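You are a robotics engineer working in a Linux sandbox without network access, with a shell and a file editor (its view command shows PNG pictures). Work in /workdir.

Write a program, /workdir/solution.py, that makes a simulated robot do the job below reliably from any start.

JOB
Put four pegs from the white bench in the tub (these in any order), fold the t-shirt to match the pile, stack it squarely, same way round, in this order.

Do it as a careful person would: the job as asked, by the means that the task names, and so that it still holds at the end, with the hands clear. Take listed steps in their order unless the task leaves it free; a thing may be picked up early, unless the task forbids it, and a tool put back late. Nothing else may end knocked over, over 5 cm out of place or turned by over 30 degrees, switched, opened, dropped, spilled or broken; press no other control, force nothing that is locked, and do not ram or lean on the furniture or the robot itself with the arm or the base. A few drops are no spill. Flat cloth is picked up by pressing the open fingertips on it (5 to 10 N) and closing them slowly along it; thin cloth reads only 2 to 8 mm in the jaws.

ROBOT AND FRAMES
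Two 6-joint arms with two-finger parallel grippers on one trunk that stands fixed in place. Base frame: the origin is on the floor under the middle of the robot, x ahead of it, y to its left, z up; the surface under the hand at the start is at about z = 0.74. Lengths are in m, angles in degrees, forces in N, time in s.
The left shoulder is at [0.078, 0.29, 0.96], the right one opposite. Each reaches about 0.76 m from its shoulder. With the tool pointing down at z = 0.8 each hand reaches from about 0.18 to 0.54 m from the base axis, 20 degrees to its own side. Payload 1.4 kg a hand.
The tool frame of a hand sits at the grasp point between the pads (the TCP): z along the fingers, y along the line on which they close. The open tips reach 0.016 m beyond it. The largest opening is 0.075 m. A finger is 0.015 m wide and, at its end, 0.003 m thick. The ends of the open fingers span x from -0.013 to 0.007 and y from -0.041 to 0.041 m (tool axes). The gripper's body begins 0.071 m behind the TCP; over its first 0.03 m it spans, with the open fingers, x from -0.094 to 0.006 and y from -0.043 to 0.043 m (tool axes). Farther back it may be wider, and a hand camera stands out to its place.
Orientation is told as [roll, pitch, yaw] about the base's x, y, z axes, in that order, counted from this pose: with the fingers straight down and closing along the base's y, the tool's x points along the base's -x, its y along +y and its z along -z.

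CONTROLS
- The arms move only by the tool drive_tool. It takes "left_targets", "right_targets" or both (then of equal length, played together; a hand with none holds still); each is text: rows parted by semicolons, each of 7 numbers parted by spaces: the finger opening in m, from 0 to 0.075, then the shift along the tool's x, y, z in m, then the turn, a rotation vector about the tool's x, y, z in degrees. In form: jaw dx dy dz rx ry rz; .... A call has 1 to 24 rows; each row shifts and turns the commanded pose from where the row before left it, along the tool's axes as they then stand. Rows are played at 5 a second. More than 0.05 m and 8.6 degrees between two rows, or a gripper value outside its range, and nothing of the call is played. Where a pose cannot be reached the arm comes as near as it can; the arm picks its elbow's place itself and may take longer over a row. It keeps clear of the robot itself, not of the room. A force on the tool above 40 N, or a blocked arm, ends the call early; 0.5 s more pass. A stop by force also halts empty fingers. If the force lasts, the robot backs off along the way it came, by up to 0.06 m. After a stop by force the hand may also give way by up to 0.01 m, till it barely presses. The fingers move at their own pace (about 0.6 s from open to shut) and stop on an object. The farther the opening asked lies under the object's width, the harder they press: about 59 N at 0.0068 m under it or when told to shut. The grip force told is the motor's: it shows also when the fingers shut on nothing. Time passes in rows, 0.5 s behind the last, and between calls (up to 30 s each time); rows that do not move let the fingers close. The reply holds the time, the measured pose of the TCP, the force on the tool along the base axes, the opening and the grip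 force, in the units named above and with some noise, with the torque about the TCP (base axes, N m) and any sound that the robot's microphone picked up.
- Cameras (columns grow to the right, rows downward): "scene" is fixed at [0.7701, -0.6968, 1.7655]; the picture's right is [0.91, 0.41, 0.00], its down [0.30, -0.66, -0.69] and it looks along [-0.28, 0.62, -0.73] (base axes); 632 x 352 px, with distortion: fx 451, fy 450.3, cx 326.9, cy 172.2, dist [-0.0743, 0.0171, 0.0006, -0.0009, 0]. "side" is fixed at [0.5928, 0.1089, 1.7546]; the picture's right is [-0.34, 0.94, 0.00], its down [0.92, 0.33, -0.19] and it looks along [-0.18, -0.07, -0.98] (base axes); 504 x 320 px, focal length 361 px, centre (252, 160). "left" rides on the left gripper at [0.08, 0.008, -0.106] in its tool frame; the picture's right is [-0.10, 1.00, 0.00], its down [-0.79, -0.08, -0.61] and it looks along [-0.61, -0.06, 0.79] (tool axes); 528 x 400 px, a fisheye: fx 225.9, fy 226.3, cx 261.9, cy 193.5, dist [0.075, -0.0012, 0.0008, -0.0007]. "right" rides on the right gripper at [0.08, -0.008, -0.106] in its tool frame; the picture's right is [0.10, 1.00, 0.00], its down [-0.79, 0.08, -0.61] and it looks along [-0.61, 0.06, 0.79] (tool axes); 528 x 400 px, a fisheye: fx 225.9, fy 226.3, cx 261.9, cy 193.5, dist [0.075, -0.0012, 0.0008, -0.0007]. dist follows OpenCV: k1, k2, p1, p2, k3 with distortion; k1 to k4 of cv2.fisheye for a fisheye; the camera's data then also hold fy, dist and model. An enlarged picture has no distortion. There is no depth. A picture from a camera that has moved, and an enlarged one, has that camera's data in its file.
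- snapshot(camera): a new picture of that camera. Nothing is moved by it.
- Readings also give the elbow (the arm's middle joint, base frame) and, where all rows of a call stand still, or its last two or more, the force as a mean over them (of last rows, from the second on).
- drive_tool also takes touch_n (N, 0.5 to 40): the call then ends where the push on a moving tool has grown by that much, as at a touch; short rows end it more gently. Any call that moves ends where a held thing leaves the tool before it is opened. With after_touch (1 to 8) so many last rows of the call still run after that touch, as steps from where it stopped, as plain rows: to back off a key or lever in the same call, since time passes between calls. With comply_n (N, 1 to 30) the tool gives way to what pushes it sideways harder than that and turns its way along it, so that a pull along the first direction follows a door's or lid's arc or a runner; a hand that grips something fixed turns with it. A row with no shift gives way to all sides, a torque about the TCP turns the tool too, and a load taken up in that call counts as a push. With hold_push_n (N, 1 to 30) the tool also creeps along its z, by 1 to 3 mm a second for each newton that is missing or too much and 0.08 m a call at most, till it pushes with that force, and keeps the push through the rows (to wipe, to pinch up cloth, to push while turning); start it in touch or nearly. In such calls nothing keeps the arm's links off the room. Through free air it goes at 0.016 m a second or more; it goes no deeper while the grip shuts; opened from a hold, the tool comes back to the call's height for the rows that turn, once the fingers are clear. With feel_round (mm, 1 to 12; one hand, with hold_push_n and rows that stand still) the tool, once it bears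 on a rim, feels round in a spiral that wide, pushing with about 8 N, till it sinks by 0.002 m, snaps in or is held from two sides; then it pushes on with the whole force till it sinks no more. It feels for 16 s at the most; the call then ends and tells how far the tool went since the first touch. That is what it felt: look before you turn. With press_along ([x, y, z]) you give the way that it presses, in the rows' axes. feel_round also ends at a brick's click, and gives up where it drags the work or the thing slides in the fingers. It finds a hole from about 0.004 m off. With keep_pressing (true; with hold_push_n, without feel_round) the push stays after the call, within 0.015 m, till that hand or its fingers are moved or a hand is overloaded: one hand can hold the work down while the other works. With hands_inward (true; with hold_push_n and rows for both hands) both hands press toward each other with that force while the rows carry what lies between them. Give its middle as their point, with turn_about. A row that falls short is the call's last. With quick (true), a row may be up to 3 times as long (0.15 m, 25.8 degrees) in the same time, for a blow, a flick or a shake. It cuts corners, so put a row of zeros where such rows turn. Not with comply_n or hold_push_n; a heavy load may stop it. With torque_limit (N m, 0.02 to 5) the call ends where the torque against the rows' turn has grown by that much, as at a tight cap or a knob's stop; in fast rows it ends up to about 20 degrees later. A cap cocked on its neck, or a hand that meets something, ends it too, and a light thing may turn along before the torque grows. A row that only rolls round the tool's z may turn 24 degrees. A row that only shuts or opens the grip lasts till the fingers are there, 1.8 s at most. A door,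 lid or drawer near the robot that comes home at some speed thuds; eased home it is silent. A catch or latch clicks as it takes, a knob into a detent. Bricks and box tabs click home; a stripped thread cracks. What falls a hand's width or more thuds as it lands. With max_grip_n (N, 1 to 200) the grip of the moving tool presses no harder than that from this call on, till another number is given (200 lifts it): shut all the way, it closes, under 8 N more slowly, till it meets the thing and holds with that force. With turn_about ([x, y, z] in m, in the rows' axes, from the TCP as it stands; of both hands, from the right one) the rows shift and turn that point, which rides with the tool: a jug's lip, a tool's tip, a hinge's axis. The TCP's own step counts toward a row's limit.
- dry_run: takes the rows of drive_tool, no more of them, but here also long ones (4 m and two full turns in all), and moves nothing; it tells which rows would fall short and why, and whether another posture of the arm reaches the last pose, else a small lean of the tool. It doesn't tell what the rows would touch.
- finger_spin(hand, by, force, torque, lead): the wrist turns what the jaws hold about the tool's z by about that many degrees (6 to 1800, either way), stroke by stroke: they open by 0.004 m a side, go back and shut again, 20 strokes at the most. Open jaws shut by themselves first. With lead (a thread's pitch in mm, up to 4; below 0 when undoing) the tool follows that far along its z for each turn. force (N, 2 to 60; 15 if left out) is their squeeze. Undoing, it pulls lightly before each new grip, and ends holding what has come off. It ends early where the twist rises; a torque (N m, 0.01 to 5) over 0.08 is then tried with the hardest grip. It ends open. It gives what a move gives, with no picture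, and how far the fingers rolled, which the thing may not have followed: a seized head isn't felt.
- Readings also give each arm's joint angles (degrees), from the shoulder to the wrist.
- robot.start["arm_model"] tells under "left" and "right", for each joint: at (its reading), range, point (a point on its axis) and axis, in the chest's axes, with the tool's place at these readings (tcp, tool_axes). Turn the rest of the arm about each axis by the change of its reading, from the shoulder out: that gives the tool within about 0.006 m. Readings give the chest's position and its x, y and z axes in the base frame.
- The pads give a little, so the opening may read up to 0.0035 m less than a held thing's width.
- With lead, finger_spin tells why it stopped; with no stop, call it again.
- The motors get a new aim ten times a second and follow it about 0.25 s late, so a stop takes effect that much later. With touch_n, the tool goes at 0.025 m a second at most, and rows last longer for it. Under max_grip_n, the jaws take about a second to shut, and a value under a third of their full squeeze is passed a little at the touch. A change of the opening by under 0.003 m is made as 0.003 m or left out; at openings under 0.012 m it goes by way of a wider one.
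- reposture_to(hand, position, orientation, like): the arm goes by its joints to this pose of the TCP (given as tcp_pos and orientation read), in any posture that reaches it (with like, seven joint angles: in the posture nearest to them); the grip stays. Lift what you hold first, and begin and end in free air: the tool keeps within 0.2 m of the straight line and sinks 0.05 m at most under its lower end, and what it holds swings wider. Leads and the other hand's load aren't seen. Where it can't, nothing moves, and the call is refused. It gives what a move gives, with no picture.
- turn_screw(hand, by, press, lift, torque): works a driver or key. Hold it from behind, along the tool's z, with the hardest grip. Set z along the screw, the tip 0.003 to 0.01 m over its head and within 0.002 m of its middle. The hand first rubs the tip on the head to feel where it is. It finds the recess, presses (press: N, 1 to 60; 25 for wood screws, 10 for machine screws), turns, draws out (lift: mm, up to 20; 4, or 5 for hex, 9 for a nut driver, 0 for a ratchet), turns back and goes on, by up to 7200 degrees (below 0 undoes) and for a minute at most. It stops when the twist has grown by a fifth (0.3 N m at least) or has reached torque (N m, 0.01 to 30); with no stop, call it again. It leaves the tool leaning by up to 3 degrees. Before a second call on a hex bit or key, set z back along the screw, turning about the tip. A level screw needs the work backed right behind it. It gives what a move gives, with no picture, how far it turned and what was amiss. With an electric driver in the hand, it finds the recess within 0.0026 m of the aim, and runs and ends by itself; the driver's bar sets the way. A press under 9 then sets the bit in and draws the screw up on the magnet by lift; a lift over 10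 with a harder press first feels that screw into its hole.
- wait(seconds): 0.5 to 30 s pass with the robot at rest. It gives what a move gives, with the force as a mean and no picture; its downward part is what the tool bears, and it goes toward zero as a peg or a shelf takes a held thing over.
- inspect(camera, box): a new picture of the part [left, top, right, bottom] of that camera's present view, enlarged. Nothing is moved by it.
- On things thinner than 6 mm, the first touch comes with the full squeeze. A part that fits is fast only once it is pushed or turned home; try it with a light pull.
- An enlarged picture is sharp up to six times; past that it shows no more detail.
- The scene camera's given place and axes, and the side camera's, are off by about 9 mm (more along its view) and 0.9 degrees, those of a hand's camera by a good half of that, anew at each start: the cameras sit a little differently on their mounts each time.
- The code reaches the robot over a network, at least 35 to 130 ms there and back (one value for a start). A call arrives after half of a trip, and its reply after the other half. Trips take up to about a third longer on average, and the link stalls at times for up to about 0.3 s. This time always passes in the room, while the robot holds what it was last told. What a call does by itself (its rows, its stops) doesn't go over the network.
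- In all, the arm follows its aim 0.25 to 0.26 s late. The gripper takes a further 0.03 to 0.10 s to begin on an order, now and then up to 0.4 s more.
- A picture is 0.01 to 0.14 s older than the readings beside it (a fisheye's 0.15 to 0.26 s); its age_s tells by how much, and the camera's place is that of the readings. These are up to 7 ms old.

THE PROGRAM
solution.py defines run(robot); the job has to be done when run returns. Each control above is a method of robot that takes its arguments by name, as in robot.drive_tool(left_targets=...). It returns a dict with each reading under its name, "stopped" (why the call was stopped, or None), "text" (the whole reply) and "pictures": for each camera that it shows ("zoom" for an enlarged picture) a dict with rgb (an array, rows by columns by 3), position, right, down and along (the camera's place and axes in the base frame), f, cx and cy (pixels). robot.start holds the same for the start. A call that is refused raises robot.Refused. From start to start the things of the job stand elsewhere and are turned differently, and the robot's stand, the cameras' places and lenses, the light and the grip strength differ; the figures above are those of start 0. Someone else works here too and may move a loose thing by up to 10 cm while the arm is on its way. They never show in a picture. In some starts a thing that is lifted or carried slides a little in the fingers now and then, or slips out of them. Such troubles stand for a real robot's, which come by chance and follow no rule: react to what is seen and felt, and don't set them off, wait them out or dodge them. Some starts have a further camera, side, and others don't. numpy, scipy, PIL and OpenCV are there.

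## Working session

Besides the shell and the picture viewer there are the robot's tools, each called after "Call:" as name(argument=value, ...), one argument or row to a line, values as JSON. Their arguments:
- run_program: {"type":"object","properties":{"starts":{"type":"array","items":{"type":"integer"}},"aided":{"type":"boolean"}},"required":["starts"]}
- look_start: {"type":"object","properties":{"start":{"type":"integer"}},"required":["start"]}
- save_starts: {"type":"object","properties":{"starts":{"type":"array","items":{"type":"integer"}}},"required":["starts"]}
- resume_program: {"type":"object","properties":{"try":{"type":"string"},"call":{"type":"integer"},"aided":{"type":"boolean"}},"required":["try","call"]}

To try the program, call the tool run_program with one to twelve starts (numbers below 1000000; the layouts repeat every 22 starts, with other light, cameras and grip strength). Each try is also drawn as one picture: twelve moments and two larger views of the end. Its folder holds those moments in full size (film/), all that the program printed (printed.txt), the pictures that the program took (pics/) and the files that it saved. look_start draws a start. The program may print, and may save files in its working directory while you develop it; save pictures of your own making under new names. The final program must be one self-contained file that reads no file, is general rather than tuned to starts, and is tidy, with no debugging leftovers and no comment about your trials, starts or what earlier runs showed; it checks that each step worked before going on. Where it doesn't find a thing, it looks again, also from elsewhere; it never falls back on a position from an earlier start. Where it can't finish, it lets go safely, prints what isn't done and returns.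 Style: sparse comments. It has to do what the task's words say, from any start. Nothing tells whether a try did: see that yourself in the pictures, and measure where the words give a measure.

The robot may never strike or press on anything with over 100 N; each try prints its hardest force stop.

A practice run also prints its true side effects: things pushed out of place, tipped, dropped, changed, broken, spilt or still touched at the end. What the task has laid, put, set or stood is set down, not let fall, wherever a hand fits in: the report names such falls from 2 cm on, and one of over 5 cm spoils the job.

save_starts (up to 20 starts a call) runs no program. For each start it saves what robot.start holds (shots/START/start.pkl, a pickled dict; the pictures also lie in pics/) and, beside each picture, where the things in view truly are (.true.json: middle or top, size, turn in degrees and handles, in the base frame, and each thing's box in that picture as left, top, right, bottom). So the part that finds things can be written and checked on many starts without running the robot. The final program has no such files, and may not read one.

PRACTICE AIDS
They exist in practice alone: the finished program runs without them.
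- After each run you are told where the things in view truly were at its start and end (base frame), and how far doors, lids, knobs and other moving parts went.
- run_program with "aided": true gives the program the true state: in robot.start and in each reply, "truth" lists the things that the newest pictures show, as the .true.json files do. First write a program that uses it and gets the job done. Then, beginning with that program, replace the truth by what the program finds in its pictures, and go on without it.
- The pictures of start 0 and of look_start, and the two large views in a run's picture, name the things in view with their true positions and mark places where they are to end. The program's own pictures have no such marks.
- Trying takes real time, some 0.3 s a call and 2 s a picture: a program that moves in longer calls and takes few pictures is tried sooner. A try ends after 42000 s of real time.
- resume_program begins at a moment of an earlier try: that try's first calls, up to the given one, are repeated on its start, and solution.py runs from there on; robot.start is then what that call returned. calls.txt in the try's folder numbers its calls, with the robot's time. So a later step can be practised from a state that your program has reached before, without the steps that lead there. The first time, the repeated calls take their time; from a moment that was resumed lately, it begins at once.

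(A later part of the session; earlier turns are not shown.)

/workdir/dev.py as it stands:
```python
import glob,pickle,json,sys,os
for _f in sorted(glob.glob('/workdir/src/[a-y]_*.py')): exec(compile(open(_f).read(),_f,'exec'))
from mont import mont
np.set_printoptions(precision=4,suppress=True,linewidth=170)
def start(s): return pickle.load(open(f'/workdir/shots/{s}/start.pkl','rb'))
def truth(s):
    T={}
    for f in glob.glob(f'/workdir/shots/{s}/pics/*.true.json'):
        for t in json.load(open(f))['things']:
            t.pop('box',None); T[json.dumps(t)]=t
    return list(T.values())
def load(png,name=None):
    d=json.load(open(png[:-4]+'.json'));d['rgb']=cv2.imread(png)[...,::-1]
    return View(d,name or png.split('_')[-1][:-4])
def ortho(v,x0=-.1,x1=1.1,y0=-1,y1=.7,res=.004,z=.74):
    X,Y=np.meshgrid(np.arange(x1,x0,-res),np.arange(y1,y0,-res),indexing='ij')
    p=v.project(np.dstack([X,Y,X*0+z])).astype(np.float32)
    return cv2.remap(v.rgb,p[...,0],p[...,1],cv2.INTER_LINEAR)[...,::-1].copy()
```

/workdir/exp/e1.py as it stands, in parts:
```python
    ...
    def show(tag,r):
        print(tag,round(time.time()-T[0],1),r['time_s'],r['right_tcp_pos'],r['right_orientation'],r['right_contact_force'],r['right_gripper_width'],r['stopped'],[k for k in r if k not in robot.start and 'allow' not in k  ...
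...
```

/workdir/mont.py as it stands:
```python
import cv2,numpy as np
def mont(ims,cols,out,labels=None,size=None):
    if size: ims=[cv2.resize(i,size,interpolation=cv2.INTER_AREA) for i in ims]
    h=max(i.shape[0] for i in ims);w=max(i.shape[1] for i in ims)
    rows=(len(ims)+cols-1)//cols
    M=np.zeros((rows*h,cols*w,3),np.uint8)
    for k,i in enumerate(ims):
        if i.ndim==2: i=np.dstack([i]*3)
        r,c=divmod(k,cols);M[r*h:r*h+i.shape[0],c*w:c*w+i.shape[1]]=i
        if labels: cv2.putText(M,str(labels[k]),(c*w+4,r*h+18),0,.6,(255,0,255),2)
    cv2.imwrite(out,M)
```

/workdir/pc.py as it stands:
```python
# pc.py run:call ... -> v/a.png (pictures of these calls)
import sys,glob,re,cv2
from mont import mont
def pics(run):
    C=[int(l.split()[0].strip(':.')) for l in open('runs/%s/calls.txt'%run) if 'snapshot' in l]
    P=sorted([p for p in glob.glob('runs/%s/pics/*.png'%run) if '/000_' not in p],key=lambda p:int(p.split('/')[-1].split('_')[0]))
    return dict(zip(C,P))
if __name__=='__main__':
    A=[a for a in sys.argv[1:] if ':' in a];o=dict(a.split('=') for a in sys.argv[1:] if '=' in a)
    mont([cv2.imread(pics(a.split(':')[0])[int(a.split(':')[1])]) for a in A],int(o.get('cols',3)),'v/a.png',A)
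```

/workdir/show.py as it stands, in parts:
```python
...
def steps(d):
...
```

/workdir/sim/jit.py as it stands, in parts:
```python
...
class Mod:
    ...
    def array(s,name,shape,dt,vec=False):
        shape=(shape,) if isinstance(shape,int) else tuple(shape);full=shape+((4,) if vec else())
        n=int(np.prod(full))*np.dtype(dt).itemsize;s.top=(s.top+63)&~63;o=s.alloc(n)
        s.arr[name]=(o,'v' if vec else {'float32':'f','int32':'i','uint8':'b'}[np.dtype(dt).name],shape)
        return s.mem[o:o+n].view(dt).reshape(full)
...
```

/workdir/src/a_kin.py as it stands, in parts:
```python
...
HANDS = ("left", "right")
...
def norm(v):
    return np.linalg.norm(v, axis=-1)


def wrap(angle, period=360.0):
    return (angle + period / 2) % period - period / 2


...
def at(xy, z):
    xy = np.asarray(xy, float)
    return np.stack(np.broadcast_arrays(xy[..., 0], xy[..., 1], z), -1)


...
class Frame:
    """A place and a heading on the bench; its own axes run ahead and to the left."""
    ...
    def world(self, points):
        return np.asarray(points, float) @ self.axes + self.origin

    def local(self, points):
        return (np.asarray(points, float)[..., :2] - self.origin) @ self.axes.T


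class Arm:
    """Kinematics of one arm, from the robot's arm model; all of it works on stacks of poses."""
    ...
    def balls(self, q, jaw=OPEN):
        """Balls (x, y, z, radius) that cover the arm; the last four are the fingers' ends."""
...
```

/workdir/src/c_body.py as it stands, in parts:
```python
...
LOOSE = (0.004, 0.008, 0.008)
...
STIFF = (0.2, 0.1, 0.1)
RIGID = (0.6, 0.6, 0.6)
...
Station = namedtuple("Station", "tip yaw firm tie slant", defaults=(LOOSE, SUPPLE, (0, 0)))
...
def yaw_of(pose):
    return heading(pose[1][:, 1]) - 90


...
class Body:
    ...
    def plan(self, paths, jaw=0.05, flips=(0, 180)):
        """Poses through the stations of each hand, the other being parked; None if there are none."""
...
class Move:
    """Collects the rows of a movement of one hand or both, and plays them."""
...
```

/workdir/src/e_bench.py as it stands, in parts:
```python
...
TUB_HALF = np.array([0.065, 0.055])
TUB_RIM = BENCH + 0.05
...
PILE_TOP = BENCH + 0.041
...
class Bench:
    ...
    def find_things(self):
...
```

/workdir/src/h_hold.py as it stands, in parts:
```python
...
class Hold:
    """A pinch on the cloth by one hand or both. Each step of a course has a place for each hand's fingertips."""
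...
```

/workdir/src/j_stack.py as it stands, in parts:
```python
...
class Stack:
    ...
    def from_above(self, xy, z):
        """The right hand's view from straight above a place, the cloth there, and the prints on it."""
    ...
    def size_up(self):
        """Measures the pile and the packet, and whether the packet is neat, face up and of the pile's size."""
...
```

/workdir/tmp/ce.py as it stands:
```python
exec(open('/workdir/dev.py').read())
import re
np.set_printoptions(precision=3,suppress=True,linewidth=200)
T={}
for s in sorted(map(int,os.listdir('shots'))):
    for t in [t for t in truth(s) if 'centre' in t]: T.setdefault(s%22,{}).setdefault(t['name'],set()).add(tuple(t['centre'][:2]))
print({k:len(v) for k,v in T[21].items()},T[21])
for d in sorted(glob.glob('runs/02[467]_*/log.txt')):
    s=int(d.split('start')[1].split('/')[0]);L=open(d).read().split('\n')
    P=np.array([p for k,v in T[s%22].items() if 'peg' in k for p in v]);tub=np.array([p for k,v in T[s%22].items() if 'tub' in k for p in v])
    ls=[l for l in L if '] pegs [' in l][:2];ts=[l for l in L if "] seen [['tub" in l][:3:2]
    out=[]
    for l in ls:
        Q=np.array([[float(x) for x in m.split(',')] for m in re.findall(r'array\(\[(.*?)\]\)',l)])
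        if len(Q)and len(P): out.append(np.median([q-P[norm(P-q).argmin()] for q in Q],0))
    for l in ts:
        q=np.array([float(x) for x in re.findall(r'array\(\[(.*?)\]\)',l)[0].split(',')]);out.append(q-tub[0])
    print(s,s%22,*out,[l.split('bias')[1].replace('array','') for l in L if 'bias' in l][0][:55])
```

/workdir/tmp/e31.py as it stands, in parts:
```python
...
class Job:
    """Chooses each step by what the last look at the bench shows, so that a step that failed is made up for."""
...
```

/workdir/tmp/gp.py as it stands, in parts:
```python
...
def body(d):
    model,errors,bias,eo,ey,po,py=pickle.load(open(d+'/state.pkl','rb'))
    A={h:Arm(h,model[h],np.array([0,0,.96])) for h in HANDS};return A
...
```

```bash
cd /workdir; export OPENBLAS_NUM_THREADS=1; python3 - <<'E'
exec(open('/workdir/dev.py').read())
for s in (21,3):
  for t in truth(s): print(t)
E
sed -i "s/tub=np.array(\[p for k,v in T\[s%22\].items() if 'tub' in k for p in v\])/tub=np.array([t.get('top',t.get('middle',t.get('centre')))[:2] if 0 else [v for v in t.values() if isinstance(v,list)][0][:2] for t in truth(s%22) if 'tub' in t['name']] or [[0,0]])/" tmp/ce.py; python3 - < tmp/ce.py
```

```text
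{'name': 'peg', 'centre': [0.557, 0.308, 0.748], 'size': [0.078, 0.018, 0.016], 'yaw': -175.0, 'tilt': 0, 'foot_top_z': [0.74, 0.756]}
{'name': 'peg tub', 'top': [0.771, 0.447, 0.744], 'size': [0.124, 0.104], 'yaw': -123.0}
{'name': 'peg', 'centre': [0.256, 0.503, 0.748], 'size': [0.078, 0.018, 0.016], 'yaw': 94.0, 'tilt': 0, 'foot_top_z': [0.74, 0.756]}
{'name': 'peg', 'centre': [0.478, 0.226, 0.748], 'size': [0.078, 0.018, 0.016], 'yaw': 136.0, 'tilt': 0, 'foot_top_z': [0.74, 0.756]}
{'name': 'peg', 'centre': [0.456, 0.541, 0.748], 'size': [0.078, 0.018, 0.016], 'yaw': 41.0, 'tilt': 0, 'foot_top_z': [0.74, 0.756]}
{'name': 'teal t-shirt', 'centre': [0.416, 0.088, 0.77], 'corners': [[0.533, 0.067, 0.746], [0.403, 0.187, 0.749], [0.311, 0.17, 0.755], [0.421, -0.018, 0.753]], 'top_z': 0.828, 'own_corners': [[0.337, 0.097, 0.742], [0.409, 0.058, 0.745], [0.416, 0.001, 0.741], [0.35, 0.169, 0.741]], 'lies_open': 0.18, 'neck': [0.518, 0.077, 0.749]}
{'name': 'peg', 'centre': [0.561, 0.082, 0.748], 'size': [0.078, 0.018, 0.016], 'yaw': 129.0, 'tilt': 0, 'foot_top_z': [0.74, 0.756]}
{'name': 'peg tub', 'top': [0.774, -0.106, 0.744], 'size': [0.124, 0.104], 'yaw': 17.0}
{'name': 'peg', 'centre': [0.483, 0.081, 0.748], 'size': [0.078, 0.018, 0.016], 'yaw': -40.0, 'tilt': 0, 'foot_top_z': [0.74, 0.756]}
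{'name': 'peg', 'centre': [0.381, 0.128, 0.748], 'size': [0.078, 0.018, 0.016], 'yaw': 63.0, 'tilt': 0, 'foot_top_z': [0.74, 0.756]}
{'name': 'peg', 'centre': [0.675, 0.327, 0.748], 'size': [0.078, 0.018, 0.016], 'yaw': 180.0, 'tilt': 0, 'foot_top_z': [0.74, 0.756]}
{'name': 'teal t-shirt', 'centre': [0.343, -0.147, 0.77], 'corners': [[0.451, -0.197, 0.746], [0.355, -0.048, 0.749], [0.262, -0.041, 0.755], [0.32, -0.251, 0.753]], 'top_z': 0.828, 'own_corners': [[0.269, -0.118, 0.742], [0.329, -0.175, 0.745], [0.321, -0.231, 0.741], [0.299, -0.052, 0.741]], 'lies_open': 0.18, 'neck': [0.439, -0.184, 0.749]}
{'name': 'folded teal t-shirt', 'centre': [0.095, -0.298, 0.771], 'size': [0.215, 0.244, 0.021], 'yaw': -140.0, 'tilt': 0, 'foot_top_z': [0.761, 0.781]}
{'name': 'folded teal t-shirt', 'centre': [0.084, -0.305, 0.75], 'size': [0.215, 0.244, 0.021], 'yaw': -143.0, 'tilt': 0, 'foot_top_z': [0.738, 0.762]}
{'peg': 6, 'teal t-shirt': 2} {'peg': {(0.257, 0.503), (0.557, 0.308), (0.456, 0.541), (0.478, 0.226), (0.256, 0.503), (0.478, 0.225)}, 'teal t-shirt': {(0.417, 0.088), (0.416, 0.088)}}
25 3 [ 0.013 -0.009] [-0.007  0.001] [ 0.013 -0.005] [-0.006  0.003]  [([ 0.105, -0.137,  0.444,  1.666,  0.923, -1.003]), (
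26 4 [-0.003 -0.004] [-0.002  0.006] [-0.004 -0.008] [-0.004  0.006]  [([-0.261, -0.807,  0.479,  1.162,  0.723, -0.556]), (
27 5 [0.005 0.002] [0.    0.011] [0.    0.001] [-0.002  0.008]  [([-1.402, -0.262,  0.575,  1.454,  0.133, -2.09 ]), (
29 7 [-0.008  0.004] [ 0.001 -0.001] [-0.002 -0.003] [0.004 0.001]  [([ 0.401, -0.928,  1.285, -1.679,  0.481,  1.138]), (
31 9 [-0.001  0.006] [ 0.008 -0.002] [-0.003  0.007] [0.005 0.001]  [([ 1.152,  0.504,  0.268, -3.298,  2.944,  3.687]), (
35 13 [ 0.01  -0.011] [0.001 0.002] [ 0.012 -0.016] [0.004 0.004]  [([-0.061, -0.476,  0.832, -1.316,  0.5  ,  0.933]), (
36 14 [0.003 0.002] [ 0.004 -0.007] [0.004 0.007] [-0.002 -0.007]  [([ 1.153, -0.116,  0.225, -2.152,  0.799,  1.558]), (
37 15 [-0.001  0.001] [-0.004 -0.01 ] [ 0.    -0.001] [-0.005 -0.013]  [([ 0.847, -0.379,  0.43 , -1.375, -1.859, -2.959]), (
40 18 [0.009 0.004]  [([ 1.442, -0.367, -0.233, -2.49 , -0.413, -0.887]), (
42 20 [-0.004  0.   ] [-0.006 -0.005] [-0.002  0.003] [-0.005 -0.004]  [([ 0.231,  0.713, -0.9  ,  0.829, -0.705, -1.701]), (
43 21 [-0.001  0.001] [ 0.013 -0.009] [0.001 0.003] [ 0.016 -0.013]  [([-0.023,  0.107, -0.084, -4.067, -1.755,  2.906]), (
88 0 [0.    0.019] [-0.005  0.006] [0.006 0.013] [-0.009  0.005]  [([-1.733,  0.593, -0.366,  3.485, -1.115,  1.159]), (
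110 0 [-0.005  0.007] [-0.006  0.01 ] [-0.003  0.005] [-0.009  0.005]  [([-2.374,  0.494, -0.9  ,  4.023, -1.397,  0.942]), (
112 2 [ 0.008 -0.005] [-0.002  0.008] [ 0.006 -0.002] [-0.005  0.011]  [([-0.178,  0.844, -0.588,  1.082,  2.302,  2.364]), (
116 6 [ 0.009 -0.002] [-0.005  0.002] [ 0.009 -0.002] [-0.005  0.002]  [([-0.453,  0.11 , -0.12 ,  1.871,  0.642,  3.69 ]), (
117 7 [-0.014 -0.009] [-0.001 -0.001] [-0.02  -0.012] [-0.005 -0.004]  [([ 0.134,  0.212,  0.501, -1.325,  0.046,  0.604]), (
118 8 [ 0.002 -0.001] [ 0.006 -0.014] [-0.001  0.006] [ 0.004 -0.012]  [([ 1.185, -1.342,  1.645, -3.22 , -0.17 ,  3.443]), (
120 10 [0.008 0.005] [-0.01   0.008] [0.009 0.002] [-0.01   0.005]  [([-1.202, -0.126,  1.119,  2.465, -0.183,  1.241]), (
121 11 [0.005 0.003] [-0.007  0.007] [0.006 0.005] [-0.005  0.008]  [([-0.312,  0.513, -0.121,  2.558,  1.687, -2.216]), (
123 13 [-0.004  0.001] [ 0.001 -0.001] [-0.001  0.001] [0.004 0.   ]  [([-0.111, -0.486,  0.39 , -1.062, -0.061,  0.976]), (
126 16 [-0.001 -0.006] [-0.003 -0.003] [ 0.001 -0.004] [-0.001 -0.004]  [([-0.127, -0.559,  0.997, -0.257, -0.474,  1.607]), (
128 18 [-0.003  0.001] [ 0.003 -0.003] [0.002 0.003] [ 0.002 -0.008]  [([ 0.714,  0.67 ,  0.447, -3.926, -0.157, -1.078]), (
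129 19 [ 0.002 -0.01 ] [ 0.006 -0.005] [ 0.001 -0.011] [ 0.003 -0.008]  [([ 0.564, -0.41 ,  1.02 , -3.767, -0.175, -2.216]), (
130 20 [ 0.003 -0.014] [-0.004 -0.004] [ 0.005 -0.012] [-0.004 -0.006]  [([ 0.428,  1.29 , -0.841,  0.066, -0.486, -1.416]), (
221 1 [0.011 0.002] [ 0.005 -0.004] [0.009 0.004] [ 0.003 -0.002]  [([ 0.234, -0.377,  0.711, -0.907, -0.915,  1.246]), (
224 4 [ 0.005 -0.015] [-0.003  0.008] [ 0.003 -0.013] [-0.004  0.007]  [([-0.426,  0.015, -0.854,  2.159,  0.565, -0.463]), (
225 5 [-0.014 -0.002] [-0.003  0.01 ] [-0.014 -0.005] [-0.006  0.005]  [([-1.591,  0.842,  0.297,  1.065,  0.007, -2.033]), (
227 7 [-0.006  0.009] [0.    0.001] [-0.01   0.002] [-0.007 -0.003]  [([ 0.089,  0.071,  0.405, -1.15 ,  0.152,  0.526]), (
229 9 [-0.004  0.008] [0.009 0.001] [-0.006  0.006] [ 0.007 -0.001]  [([ 0.405,  0.59 ,  0.008, -3.143,  2.176,  3.073]), (
232 12 [0.    0.005] [0.006 0.004] [0.005 0.007] [0.005 0.005]  [([-0.232, -0.02 , -0.222, -0.649,  0.768,  0.461]), (
233 13 [-0.004 -0.016] [0.001 0.002] [-0.003 -0.018] [ 0.003 -0.001]  [([-0.141, -0.996,  1.107, -1.369,  0.345,  1.451]), (
234 14 [-0.004 -0.011] [ 0.007 -0.005] [-0.003 -0.014] [ 0.002 -0.011]  [([ 1.681,  0.317, -0.393, -1.955,  1.711,  1.06 ]), (
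235 15 [0.005 0.013] [-0.001 -0.002] [0.007 0.009] [ 0.    -0.004]  [([ 0.21 , -1.96 ,  1.646, -1.459, -1.523, -2.867]), (
237 17 [0.002 0.   ] [-0.004 -0.003] [0.002 0.006] [-0.003 -0.01 ]  [([ 0.571,  0.119,  0.532, -0.97 , -0.907, -0.347]), (
239 19 [ 0.007 -0.004] [ 0.008 -0.004] [ 0.006 -0.005] [ 0.008 -0.009]  [([ 1.226,  0.239,  0.024, -3.012,  0.643, -1.655]), (
241 21 [-0.003 -0.009] [ 0.021 -0.012] [-0.002 -0.004] [ 0.022 -0.011]  [([ 0.203,  0.541, -1.297, -3.511, -1.637,  2.368]), (
```

```bash
cd /workdir; export OPENBLAS_NUM_THREADS=1; grep "tub plan\|tub gripped\|seen" runs/024_start43/log.txt | cut -c1-150 | head -8; cat > tmp/tb.py <<'E'
exec(open('/workdir/dev.py').read())
import time
np.set_printoptions(precision=3,suppress=True,linewidth=200)
log=print;_S={};V={}
d='runs/027_start241'
class R: start=dict(pickle.load(open(d+'/rec.pkl','rb'))[0],pictures={})
J=Job(R);B=J.bench;body=J.body
st=pickle.load(open(d+'/state.pkl','rb'))
for h,b in zip(HANDS,st[2]): body.arm[h].bias=b
body.room.wall=.6
for x in (.771,.783,.793,.803):
  tub=Frame((x,.436),56);goal=Frame((.55,.36),56);lift=.03
  for side,along in itertools.product(range(4),(0,-.022,.022,-.034,.034)):
    wall = Frame((0, 0), 90 * side).world([TUB_HALF[side % 2] - 0.003, along])
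    spin, yaw = wrap(goal.yaw - tub.yaw), tub.yaw + 90 * side + 90
    path = []
    for share, up in ((0, 0.06), (0, 0.036), (0, 0), (0, lift), (0.5, lift), (1, lift), (1, -0.002), (1, 0.08)):
        frame = Frame(tub.origin + share * (goal.origin - tub.origin), tub.yaw + share * spin)
        path.append(Station(at(frame.world(wall), TUB_RIM - 0.021 + up), yaw + share * spin, LOOSE if up else (0.4, 0.04, 0.6), RIGID if 1 < len(path) < 7 else STIFF))
    p=body.plan({'left':path},.04)
    if p: print(x,side,along,'%.3f'%norm(tub.world(wall)-body.arm['left'].base),round(p.cost,1),p.poses['left'][2][1][:,2],yaw_of(p.poses['left'][2]).round())
E
python3 - < tmp/tb.py
```

```text
[5 2s 17] seen [['tub', array([0.772, 0.45 ]), 55], ['pile', array([ 0.434, -0.392]), 25]] 0.6474
[34 38s 132] seen [['tub', array([0.772, 0.45 ]), 56], ['pile', array([ 0.434, -0.391]), 23]] 0.6737
[34 38s 135] seen [['tub', array([0.787, 0.434]), 54], ['pile', array([ 0.469, -0.415]), 20]] 0.8903
[38 38s 146] seen [['tub', array([0.786, 0.433]), 56], ['pile', array([ 0.469, -0.415]), 20]] 0.8905
[38 38s 146] tub plan 18.5017 [0.43 0.38] 90.0 [ 0.719 -0.433 -0.543]
[45 46s 167] seen [['tub', array([0.787, 0.433]), 56], ['pile', array([ 0.473, -0.417]), 19]] 0.7291
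[45 46s 168] tub plan 21.057 [0.37 0.32] 90.0 [ 0.73  -0.386 -0.564]
[51 53s 191] seen [['tub', array([0.787, 0.433]), 56], ['pile', array([ 0.47 , -0.415]), 19]] 0.6301
0.771 1 0.022 0.672 10.2 [ 0.492  0.664 -0.563] 54.0
0.771 1 0.034 0.663 7.5 [ 0.477  0.662 -0.578] 55.0
0.771 2 0 0.681 15.8 [ 0.714 -0.437 -0.547] -32.0
0.771 2 -0.022 0.665 7.3 [ 0.684 -0.436 -0.585] -33.0
0.771 2 -0.034 0.656 6.1 [ 0.672 -0.434 -0.601] -33.0
0.783 1 0.034 0.675 13.8 [ 0.505  0.663 -0.553] 53.0
0.783 2 -0.022 0.677 12.1 [ 0.711 -0.431 -0.556] -32.0
0.783 2 -0.034 0.668 8.9 [ 0.693 -0.435 -0.575] -33.0
0.793 2 -0.034 0.678 13.9 [ 0.716 -0.428 -0.552] -32.0
```

```bash
cd /workdir; sed -n 8,60p runs/024_start43/log.txt | cut -c1-190; tail -12 runs/024_start43/log.txt | cut -c1-190; grep -h "tub moved" runs/027_*/log.txt | awk '{print $NF}' | sort -n | tail -8 | tr '\n' ' '
```

```text
[34 38s 135] seen [['tub', array([0.787, 0.434]), 54], ['pile', array([ 0.469, -0.415]), 20]] 0.8903
[38 38s 146] seen [['tub', array([0.786, 0.433]), 56], ['pile', array([ 0.469, -0.415]), 20]] 0.8905
[38 38s 146] pegs [[array([0.491, 0.216]), 135], [array([0.469, 0.532]), 40], [array([0.572, 0.298]), 0], [array([0.27 , 0.494]), 90]]
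[38 38s 146] STEP Pegs.store_one loose
[38 38s 146] tub plan 18.5017 [0.43 0.38] 90.0 [ 0.719 -0.433 -0.543]
[40 44s 155] tub moved? 0.2092
[40 44s 155] FAIL the tub has moved
[45 46s 167] seen [['tub', array([0.787, 0.433]), 56], ['pile', array([ 0.473, -0.417]), 19]] 0.7291
[45 46s 167] pegs [[array([0.491, 0.216]), 135], [array([0.57 , 0.299]), 5], [array([0.47 , 0.533]), 40], [array([0.27 , 0.494]), 90]]
[45 46s 167] STEP Pegs.store_one loose
[45 46s 168] tub plan 21.057 [0.37 0.32] 90.0 [ 0.73  -0.386 -0.564]
[46 51s 178]   > stopped in row 11 (left hand): the arm was blocked; the commanded pose is now the measured one
[46 51s 178] cut [['left', array([-14.043,  70.72 ,  32.499,  29.865,  60.078, -30.797]), array([-0.023,  0.107, -0.084, -4.067, -1.755,  2.906]), 11, [[22.2, -22.2, 63.4, 77.5, 69.0, 72.0],
[46 51s 178] FAIL a movement was stopped (stopped in row 11 (left hand): the arm was blocked; the commanded pose is now the measured one)
[51 53s 191] seen [['tub', array([0.787, 0.433]), 56], ['pile', array([ 0.47 , -0.415]), 19]] 0.6301
[51 53s 191] pegs [[array([0.492, 0.215]), 135], [array([0.572, 0.299]), 6], [array([0.469, 0.532]), 40], [array([0.27 , 0.494]), 90]]
[51 53s 191] STEP Pegs.store_one loose
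[51 53s 191] tub plan 20.0962 [0.44 0.38] 90.0 [ 0.716 -0.432 -0.549]
[53 63s 219] tub gripped [0.739 0.392 0.778] 0.0027 [4.4 0.8 2.4]
[60 72s 262] seen [['tub', array([0.444, 0.382]), 90], ['pile', array([ 0.461, -0.413]), 21]] 0.7925
[60 72s 262] pegs [[array([0.491, 0.214]), 131], [array([0.47 , 0.533]), 39], [array([0.572, 0.299]), 6], [array([0.27 , 0.494]), 90]]
[60 72s 262] STEP Pegs.store_one loose
[62 76s 274] peg left [0.47  0.533] [array([0.007, 0.004])]
[63 80s 287] gripped 0.9276 [0.479 0.536 0.746] 0.0144 [0.9 0.3 0.3]
[65 83s 301] tub moved? 0.0
[66 85s 314] lowered [0.43  0.382 0.756] [ 0.001 -0.     0.002] 0.0144 [-1.2 -0.5  0.7]
[72 90s 334] seen [['tub', array([0.444, 0.382]), 90], ['pile', array([ 0.463, -0.413]), 23]] 0.6999
[72 90s 334] pegs [[array([0.491, 0.214]), 131], [array([0.572, 0.298]), 0], [array([0.27 , 0.494]), 90]]
[72 90s 334] STEP Pegs.store_one loose
[74 94s 343] peg left [0.27  0.494] [array([0.   , 0.009])]
[76 95s 348] peg left [0.27  0.494] [array([0.005, 0.005])]
[77 99s 360] gripped 0.1204 [0.276 0.499 0.745] 0.0148 [-0.5 -1.   0.8]
[79 102s 372] tub moved? 0.0
[80 104s 380] lowered [0.461 0.38  0.757] [ 0.001 -0.002  0.003] 0.0148 [0.  0.4 1. ]
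[86 108s 399] seen [['tub', array([0.444, 0.38 ]), 90], ['pile', array([ 0.465, -0.413]), 21]] 0.8219
[86 108s 399] pegs [[array([0.493, 0.215]), 135], [array([0.572, 0.299]), 6]]
[86 108s 399] STEP Pegs.store_one loose
[88 112s 409] peg left [0.572 0.299] [array([-0.014, -0.002])]
[90 113s 414] peg left [0.572 0.299] [array([ 0.001, -0.001])]
[92 114s 418] peg left [0.572 0.299] [array([ 0.001, -0.001])]
[93 118s 428] gripped 0.1783 [0.575 0.295 0.747] 0.0144 [-1.7 -0.2 -0.4]
[95 121s 439] tub moved? 0.0
[96 123s 446] lowered [0.43  0.379 0.771] [ 0.    -0.001  0.004] 0.0144 [ 0.3 -0.1 -0.5]
[102 128s 467] seen [['tub', array([0.444, 0.38 ]), 90], ['pile', array([ 0.463, -0.411]), 20]] 0.793
[102 128s 467] pegs [[array([0.492, 0.216]), 135]]
[102 128s 467] STEP Pegs.store_one loose
[104 132s 478] peg left [0.492 0.216] [array([0.001, 0.001])]
[105 136s 488] gripped 0.0028 [0.492 0.214 0.745] 0.0144 [-0.8 -0.4  0.5]
[107 138s 501] tub moved? 0.0
[108 141s 508] lowered [0.461 0.378 0.767] [ 0.001 -0.002 -0.   ] 0.0144 [0.4 0.1 0.3]
[114 146s 531] seen [['tub', array([0.444, 0.38 ]), 90], ['pile', array([ 0.465, -0.416]), 21]] 0.8399
[114 146s 531] pegs []
[114 146s 531] STEP Pegs.return_tub loose
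[104 132s 478] peg left [0.492 0.216] [array([0.001, 0.001])]
[105 136s 488] gripped 0.0028 [0.492 0.214 0.745] 0.0144 [-0.8 -0.4  0.5]
[107 138s 501] tub moved? 0.0
[108 141s 508] lowered [0.461 0.378 0.767] [ 0.001 -0.002 -0.   ] 0.0144 [0.4 0.1 0.3]
[114 146s 531] seen [['tub', array([0.444, 0.38 ]), 90], ['pile', array([ 0.465, -0.416]), 21]] 0.8399
[114 146s 531] pegs []
[114 146s 531] STEP Pegs.return_tub loose
[114 146s 531] tub plan 13.956 [0.787 0.433] 56.31 [ 0.812  0.022 -0.583]
[116 149s 540] tub moved? 0.0093
[117 154s 556] tub gripped [0.425 0.317 0.771] 0.0027 [ 0.  -0.1 -0.3]
[124 163s 595] seen [['tub', array([0.777, 0.431]), 59], ['pile', array([ 0.474, -0.414]), 22]] 0.6505
[124 163s 595] END the t-shirt is not folded; the t-shirt does not lie squarely on the pile 0 
0.0015 0.0015 0.0015 0.0345 0.1359 0.1416 0.2341 0.3854 
```

```bash
cd /workdir; export OPENBLAS_NUM_THREADS=1; grep "^\[46 .*cut" runs/024_start43/log.txt; cat > tmp/gp.py <<'E'
exec(open('/workdir/dev.py').read())
np.set_printoptions(precision=3,suppress=True,linewidth=200)
model=pickle.load(open('runs/024_start43/rec.pkl','rb'))[0]['arm_model']
A=Arm('left',model['left'],np.array([0,0,.96]));A.bias=np.array([-0.023,  0.107, -0.084, -4.067, -1.755,  2.906])
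b=A.balls(np.array([-14.043,  70.72 ,  32.499,  29.865,  60.078, -30.797]),.04);print(np.c_[b,b[:,1]+b[:,3],b[:,2]-b[:,3]])
E
python3 - < tmp/gp.py; python3 pc.py 024_start43:47 024_start43:48 024_start43:49 024_start43:50 024_start43:40 cols=3; sed -n 40,52p runs/024_start43/calls.txt | cut -c1-80
```

```text
[46 51s 178] cut [['left', array([-14.043,  70.72 ,  32.499,  29.865,  60.078, -30.797]), array([-0.023,  0.107, -0.084, -4.067, -1.755,  2.906]), 11, [[22.2, -22.2, 63.4, 77.5, 69.0, 72.0], [16.0, -7.0, 59.2, 69.0, 67.3, 54.7], [10.2, 7.0, 55.4, 61.1, 65.7, 38.7], [4.8, 20.3, 51.7, 53.7, 64.2, 23.6], [-0.3, 33.0, 48.3, 46.6, 62.7, 9.2], [-5.4, 45.4, 44.9, 39.7, 61.3, -4.8], [-10.3, 57.6, 41.5, 32.8, 59.9, -18.7], [-13.6, 65.5, 39.4, 28.4, 59.0, -27.7], [-14.8, 68.6, 38.5, 26.7, 58.7, -31.2], [-14.8, 68.6, 38.5, 26.7, 58.7, -31.2], [-14.8, 68.6, 38.5, 26.7, 58.7, -31.2]]]]
[[0.14  0.32  0.982 0.048 0.368 0.934]
 [0.2   0.335 1.003 0.048 0.383 0.955]
 [0.261 0.35  1.025 0.048 0.398 0.977]
 [0.321 0.365 1.047 0.058 0.423 0.989]
 [0.355 0.374 1.087 0.084 0.458 1.003]
 [0.397 0.384 1.079 0.055 0.439 1.024]
 [0.439 0.395 1.072 0.044 0.439 1.028]
 [0.482 0.406 1.064 0.042 0.448 1.022]
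 [0.524 0.416 1.057 0.046 0.462 1.011]
 [0.566 0.427 1.049 0.051 0.478 0.998]
 [0.663 0.451 1.055 0.044 0.495 1.011]
 [0.62  0.441 1.003 0.036 0.477 0.967]
 [0.667 0.42  0.976 0.043 0.463 0.933]
 [0.628 0.446 0.903 0.012 0.458 0.891]
 [0.597 0.464 0.862 0.02  0.484 0.842]
 [0.731 0.424 0.978 0.021 0.445 0.957]
 [0.702 0.365 0.973 0.021 0.386 0.952]
 [0.702 0.443 0.925 0.021 0.464 0.904]
 [0.672 0.385 0.92  0.021 0.406 0.899]
 [0.725 0.424 0.899 0.014 0.438 0.885]
 [0.702 0.38  0.896 0.014 0.394 0.882]
 [0.744 0.412 0.877 0.011 0.423 0.866]
 [0.725 0.375 0.875 0.011 0.386 0.864]]
40 43.8 s snapshot
41 46.4 s drive_tool
42 46.4 s snapshot
43 46.5 s snapshot
44 46.5 s snapshot
45 46.6 s snapshot
46 50.7 s drive_tool
47 53.2 s drive_tool
48 53.3 s snapshot
49 53.4 s snapshot
50 53.4 s snapshot
51 53.5 s snapshot
52 56.9 s drive_toolTraceback (most recent call last):
  File "/workdir/pc.py", line 10, in <module>
    mont([cv2.imread(pics(a.split(':')[0])[int(a.split(':')[1])]) for a in A],int(o.get('cols',3)),'v/a.png',A)
                     ~~~~~~~~~~~~~~~~~~~~~^^^^^^^^^^^^^^^^^^^^^^
KeyError: 47
```

```bash
cd /workdir; cat tmp/st.py; cat tmp/ed.py; grep -h "flaws\|lies " runs/027_*/log.txt | cut -c1-200
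```

```text
exec(open('/workdir/show.py').read().split("if __name__")[0])
np.set_printoptions(precision=3,suppress=True,linewidth=200)
_S={};V={};log=print
def draw(*a): pass
def held(*a): pass
Move.attempt=lambda s,**k:True
Hold.gripping=lambda *a:True
for d in DIRS:
    class R: start=dict(pickle.load(open('runs/026_start123/rec.pkl','rb'))[0],pictures={})
    J=Job(R);B=J.bench;K=J.stack
    for h in HANDS: J.body.aim[h]=PARK
    for s in [s for s in steps('runs/026_start126') if s['label']=='packet'][:1]+steps(d):
        if s['label'] not in('packet','lies'): continue
        Q=list(s['sights'][-2 if s['label']=='packet' else -1:]);B.look_down=lambda *a:Q.pop(0)
        if s['label']=='packet':
            B.sights=s['sights'][:-2];B.pile=Frame(*s['pile']);B.find_things();V['lax']=3;K.pulls=0
        else: B.pile=K.pile_before=Frame(*s['pile']);K.packet=Frame(B.pile.origin,B.pile.yaw);K.pulls=1
        try: K.work()
        except Failure as e: print('FAIL',e)
        print('-->',K.neat,K.square,K.done,K.pulls)
def sub(f,a,b,n=1):
    p='/workdir/'+(f if '/' in f else 'src/'+f+'.py');s=open(p).read();assert s.count(a)>=1,(f,a[:70]);assert n!=1 or s.count(a)==1,('many',f,a[:70]);open(p,'w').write(s.replace(a,b))
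def cut(f,a,b,new):
    p='/workdir/'+(f if '/' in f else 'src/'+f+'.py');s=open(p).read();i=s.index(a);j=s.index(b,i) if b else len(s);open(p,'w').write(s[:i]+new+s[j:])
[245 394s 6300] flaws [0.118 0.116] [0.035 0.876 0.251 0.491 0.794] 0.0499
[254 412s 6578] lies 1 [-0.001 -0.024] -2.0579 -3.5054 off 0.028 [-0.121 -0.13 ] [0.117 0.107] pile moved [0.005 0.008] -0.0914 rough 0.0585
[263 427s 6829] lies 1 [-0.    -0.002] -0.0 1.128 off 0.0017 [-0.117 -0.121] [0.12  0.116] pile moved [0.001 0.   ] -0.0817 rough 0.0499
[195 318s 4133] flaws [0.124 0.108] [0.501 0.209 0.307 0.501 0.103] 0.1679
[204 337s 4737] lies 1 [ 0.006 -0.009] -7.357 -6.6924 off 0.0253 [-0.126 -0.115] [0.11  0.111] pile moved [ 0.001 -0.005] -0.161 rough 0.112
[306 517s 7693] flaws [0.123 0.109] [0.414 0.355 0.402 0.475 0.616] 0.0521
[315 537s 7922] lies 1 [ 0.002 -0.017] -8.2887 -7.2141 off 0.0352 [-0.124 -0.126] [0.126 0.108] pile moved [0.001 0.013] 4.5952 rough 0.0432
[324 553s 8044] lies 1 [-0.007  0.007] 8.568 4.5665 off 0.0262 [-0.128 -0.11 ] [0.121 0.131] pile moved [ 0.001 -0.001] 1.9243 rough 0.0499
[333 567s 8127] lies 1 [-0.007 -0.022] -0.0959 -7.5391 off 0.0217 [-0.131 -0.132] [0.123 0.107] pile moved [0.003 0.019] 8.5401 rough 0.0439
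[342 581s 8210] lies 1 [-0.011  0.007] 8.1844 6.3699 off 0.0273 [-0.13  -0.108] [0.124 0.133] pile moved [ 0.011 -0.001] 0.4032 rough 0.0607
[351 595s 8288] lies 1 [0.016 0.009] 7.919 6.6419 off 0.0313 [-0.12  -0.108] [0.141 0.132] pile moved [ 0.001 -0.005] 0.875 rough 0.0571
[360 611s 8399] lies 1 [-0.008 -0.03 ] -13.2464 -2.9417 off 0.0598 [-0.134 -0.139] [0.138 0.111] pile moved [0.013 0.013] 1.5597 rough 0.0469
[370 627s 8507] lies 1 [-0.04  -0.026] -1.0511 -2.2219 off 0.0422 [-0.156 -0.138] [0.125 0.11 ] pile moved [0.035 0.008] 4.1691 rough 0.0473
[219 335s 4824] flaws [0.123 0.108] [0.416 0.23  0.237 0.403 0.311] 0.1578
[228 354s 5477] lies 1 [ 0.003 -0.011] -4.4765 -5.0967 off 0.0207 [-0.126 -0.119] [0.113 0.107] pile moved [0.01  0.001] -2.2131 rough 0.1876
[265 417s 6663] flaws [0.117 0.103] [0.089 0.132 0.117 0.28  0.428] 0.14
[275 437s 7063] lies 1 [ 0.006 -0.014] -9.7282 -7.4309 off 0.0355 [-0.112 -0.111] [0.121 0.107] pile moved [-0.003 -0.004] 0.9753 rough 0.0564
[284 452s 7268] lies 1 [-0.001 -0.005] 0.0 -0.6088 off 0.0046 [-0.118 -0.109] [0.117 0.107] pile moved [-0.006 -0.001] 3.7045 rough 0.053
[185 298s 4504] flaws [0.126 0.104] [0.679 0.083 0.116 0.19  0.088] 0.0989
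[195 318s 5174] lies 1 [-0.005 -0.014] -8.1249 -3.9456 off 0.0314 [-0.127 -0.127] [0.129 0.095] pile moved [-0.005 -0.   ] -0.7703 rough 0.0399
[204 332s 5417] lies 1 [-0.004 -0.018] -9.583 -2.8846 off 0.0389 [-0.127 -0.133] [0.131 0.091] pile moved [-0.002 -0.   ] 0.072 rough 0.0425
[213 345s 5583] lies 1 [-0.001 -0.024] -10.8647 -3.0651 off 0.0482 [-0.125 -0.143] [0.135 0.082] pile moved [ 0.001 -0.   ] 1.1394 rough 0.0423
[222 358s 5766] lies 1 [ 0.008 -0.032] -9.1692 1.8957 off 0.052 [-0.115 -0.149] [0.143 0.081] pile moved [ 0.002 -0.   ] -0.0645 rough 0.05
[231 371s 6005] lies 1 [ 0.013 -0.039] -10.5748 3.1729 off 0.0625 [-0.114 -0.159] [0.149 0.079] pile moved [0.003 0.   ] 0.2809 rough 0.0501
[240 384s 6200] lies 1 [ 0.017 -0.045] -12.4859 5.4146 off 0.0729 [-0.116 -0.167] [0.155 0.077] pile moved [0.005 0.   ] 0.9777 rough 0.0561
[249 397s 6360] lies 1 [ 0.019 -0.051] -11.6155 5.2185 off 0.0771 [-0.119 -0.172] [0.157 0.07 ] pile moved [0.009 0.   ] 0.2636 rough 0.0527
[208 319s 4710] flaws [0.12 0.11] [0.169 0.378 0.279 0.393 0.1  ] 0.1045
[218 339s 5365] lies 1 [ 0.003 -0.008] -2.1357 -2.8408 off 0.0124 [-0.12  -0.122] [0.126 0.107] pile moved [ 0.004 -0.001] 0.1782 rough 0.0413
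[227 358s 5831] lies 1 [ 0.001 -0.006] -0.8905 2.2232 off 0.0075 [-0.121 -0.118] [0.125 0.106] pile moved [ 0.003 -0.002] -0.5739 rough 0.0388
[231 364s 5748] flaws [0.116 0.11 ] [0.123 0.415 0.216 0.443 0.281] 0.0848
[241 386s 6311] lies 1 [ 0.013 -0.015] -6.6855 -9.0668 off 0.0293 [-0.119 -0.126] [0.139 0.106] pile moved [ 0.007 -0.001] 0.0332 rough 0.0448
[250 402s 6545] lies 1 [-0.006 -0.01 ] -2.485 -0.6127 off 0.0147 [-0.125 -0.123] [0.126 0.107] pile moved [ 0.012 -0.002] 0.2333 rough 0.0524
[259 417s 6784] lies 1 [-0.012 -0.008] -1.8415 0.5848 off 0.015 [-0.124 -0.121] [0.125 0.107] pile moved [ 0.01  -0.003] 1.3016 rough 0.052
[203 310s 5453] flaws [0.119 0.102] [0.06  0.245 0.209 0.235 0.301] 0.088
[213 330s 6060] lies 2 [-0.067 -0.033] -44.4836 -41.4721 off 0.1744 [-0.213 -0.155] [0.125 0.106] pile moved [ 0.008 -0.021] -16.9066 rough 0.0964
[184 289s 4670] flaws [0.124 0.101] [0.518 0.345 0.429 0.557 0.301] 0.052
[193 308s 5219] lies 1 [ 0.007 -0.021] -12.9337 -11.241 off 0.0496 [-0.126 -0.124] [0.129 0.107] pile moved [-0.001 -0.005] 0.8215 rough 0.0522
[202 325s 5584] lies 1 [-0.006 -0.011] -0.0 0.0301 off 0.0106 [-0.124 -0.112] [0.118 0.106] pile moved [-0.002 -0.007] 1.1524 rough 0.0523
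[203 305s 4713] flaws [0.118 0.107] [0.    0.188 0.378 0.413 0.266] 0.0476
[212 323s 5278] lies 1 [ 0.003 -0.007] -2.2685 -4.6925 off 0.0113 [-0.119 -0.116] [0.123 0.107] pile moved [ 0.003 -0.001] 1.2457 rough 0.0412
[333 464s 8367] flaws [0.114 0.106] [0.317 0.043 0.19  0.49  0.674] 0.0776
[342 482s 8526] lies 1 [-0.009 -0.017] -8.8892 -8.4017 off 0.0365 [-0.123 -0.113] [0.12  0.107] pile moved [0.001 0.01 ] 5.6385 rough 0.0437
[351 497s 8627] lies 1 [-0.009 -0.005] -3.9417 -4.5997 off 0.0166 [-0.122 -0.116] [0.12  0.107] pile moved [-0.004  0.006] 6.9082 rough 0.0398
[360 514s 8726] lies 1 [-0.012 -0.01 ] -6.4863 -5.1106 off 0.0243 [-0.121 -0.116] [0.119 0.107] pile moved [-0.004  0.006] 7.0088 rough 0.0373
```

```bash
cd /workdir; export OPENBLAS_NUM_THREADS=1; cat > tmp/un2.py <<'E'
exec(open('/workdir/show.py').read().split("if __name__")[0])
np.set_printoptions(precision=3,suppress=True,linewidth=200)
_S={};V={}
def draw(*a): pass
def log(*a): pass
Move.attempt=lambda s,**k:True
Hold.gripping=lambda *a:True
OUT=[]
for d in sorted(glob.glob('runs/027_*')):
    class R: start=dict(pickle.load(open('runs/026_start123/rec.pkl','rb'))[0],pictures={})
    J=Job(R);B=J.bench;K=J.stack
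    for s in steps(d):
        if s['label'] not in('packet','lies'): continue
        Q=list(s['sights'][-2 if s['label']=='packet' else -1:]);B.look_down=lambda *a:Q.pop(0)
        if s['label']=='packet':
            B.sights=s['sights'][:-2];B.pile=Frame(*s['pile']);B.pile_covered=True;B.find_things();pv=Q[0];K.size_up();k=0
            Q=[pv];po=K.from_above(B.pile.origin,PILE_TOP-.004)[2];pile=B.pile
        else:
            k+=1;v=Q[0];_,_,o,prints=K.from_above(pile.origin,PILE_TOP+.015);Q=[v];o2=K.from_above(pile.origin,PILE_TOP+.007)[2]
            f=lambda F:(F.origin,F.yaw)
            OUT.append(dict(name=d[-3:]+'/%d'%k,pile=f(pile),po=po,o=o,o2=o2,prints=[f(m) for m in prints],emblem=f(K.emblem),half=K.half,corners=K.corners,fit=s['pile']))
pickle.dump(OUT,open('tmp/lies.pkl','wb'))
ims=[];L=[]
for o in OUT:
    P=Frame(*o['pile']);im=np.full((300,280,3),255,np.uint8);px=lambda p:np.int32(([.165,.15]-P.local(p))[:,::-1]/.0011)
    cv2.polylines(im,[px(o['po'])],True,(255,0,0));cv2.polylines(im,[px(o['o2'])],True,(0,0,255));ims.append(im);L.append(o['name'])
mont(ims,7,'v/a.png',L)
E
python3 - < tmp/un2.py
```

```text
(no output)
```

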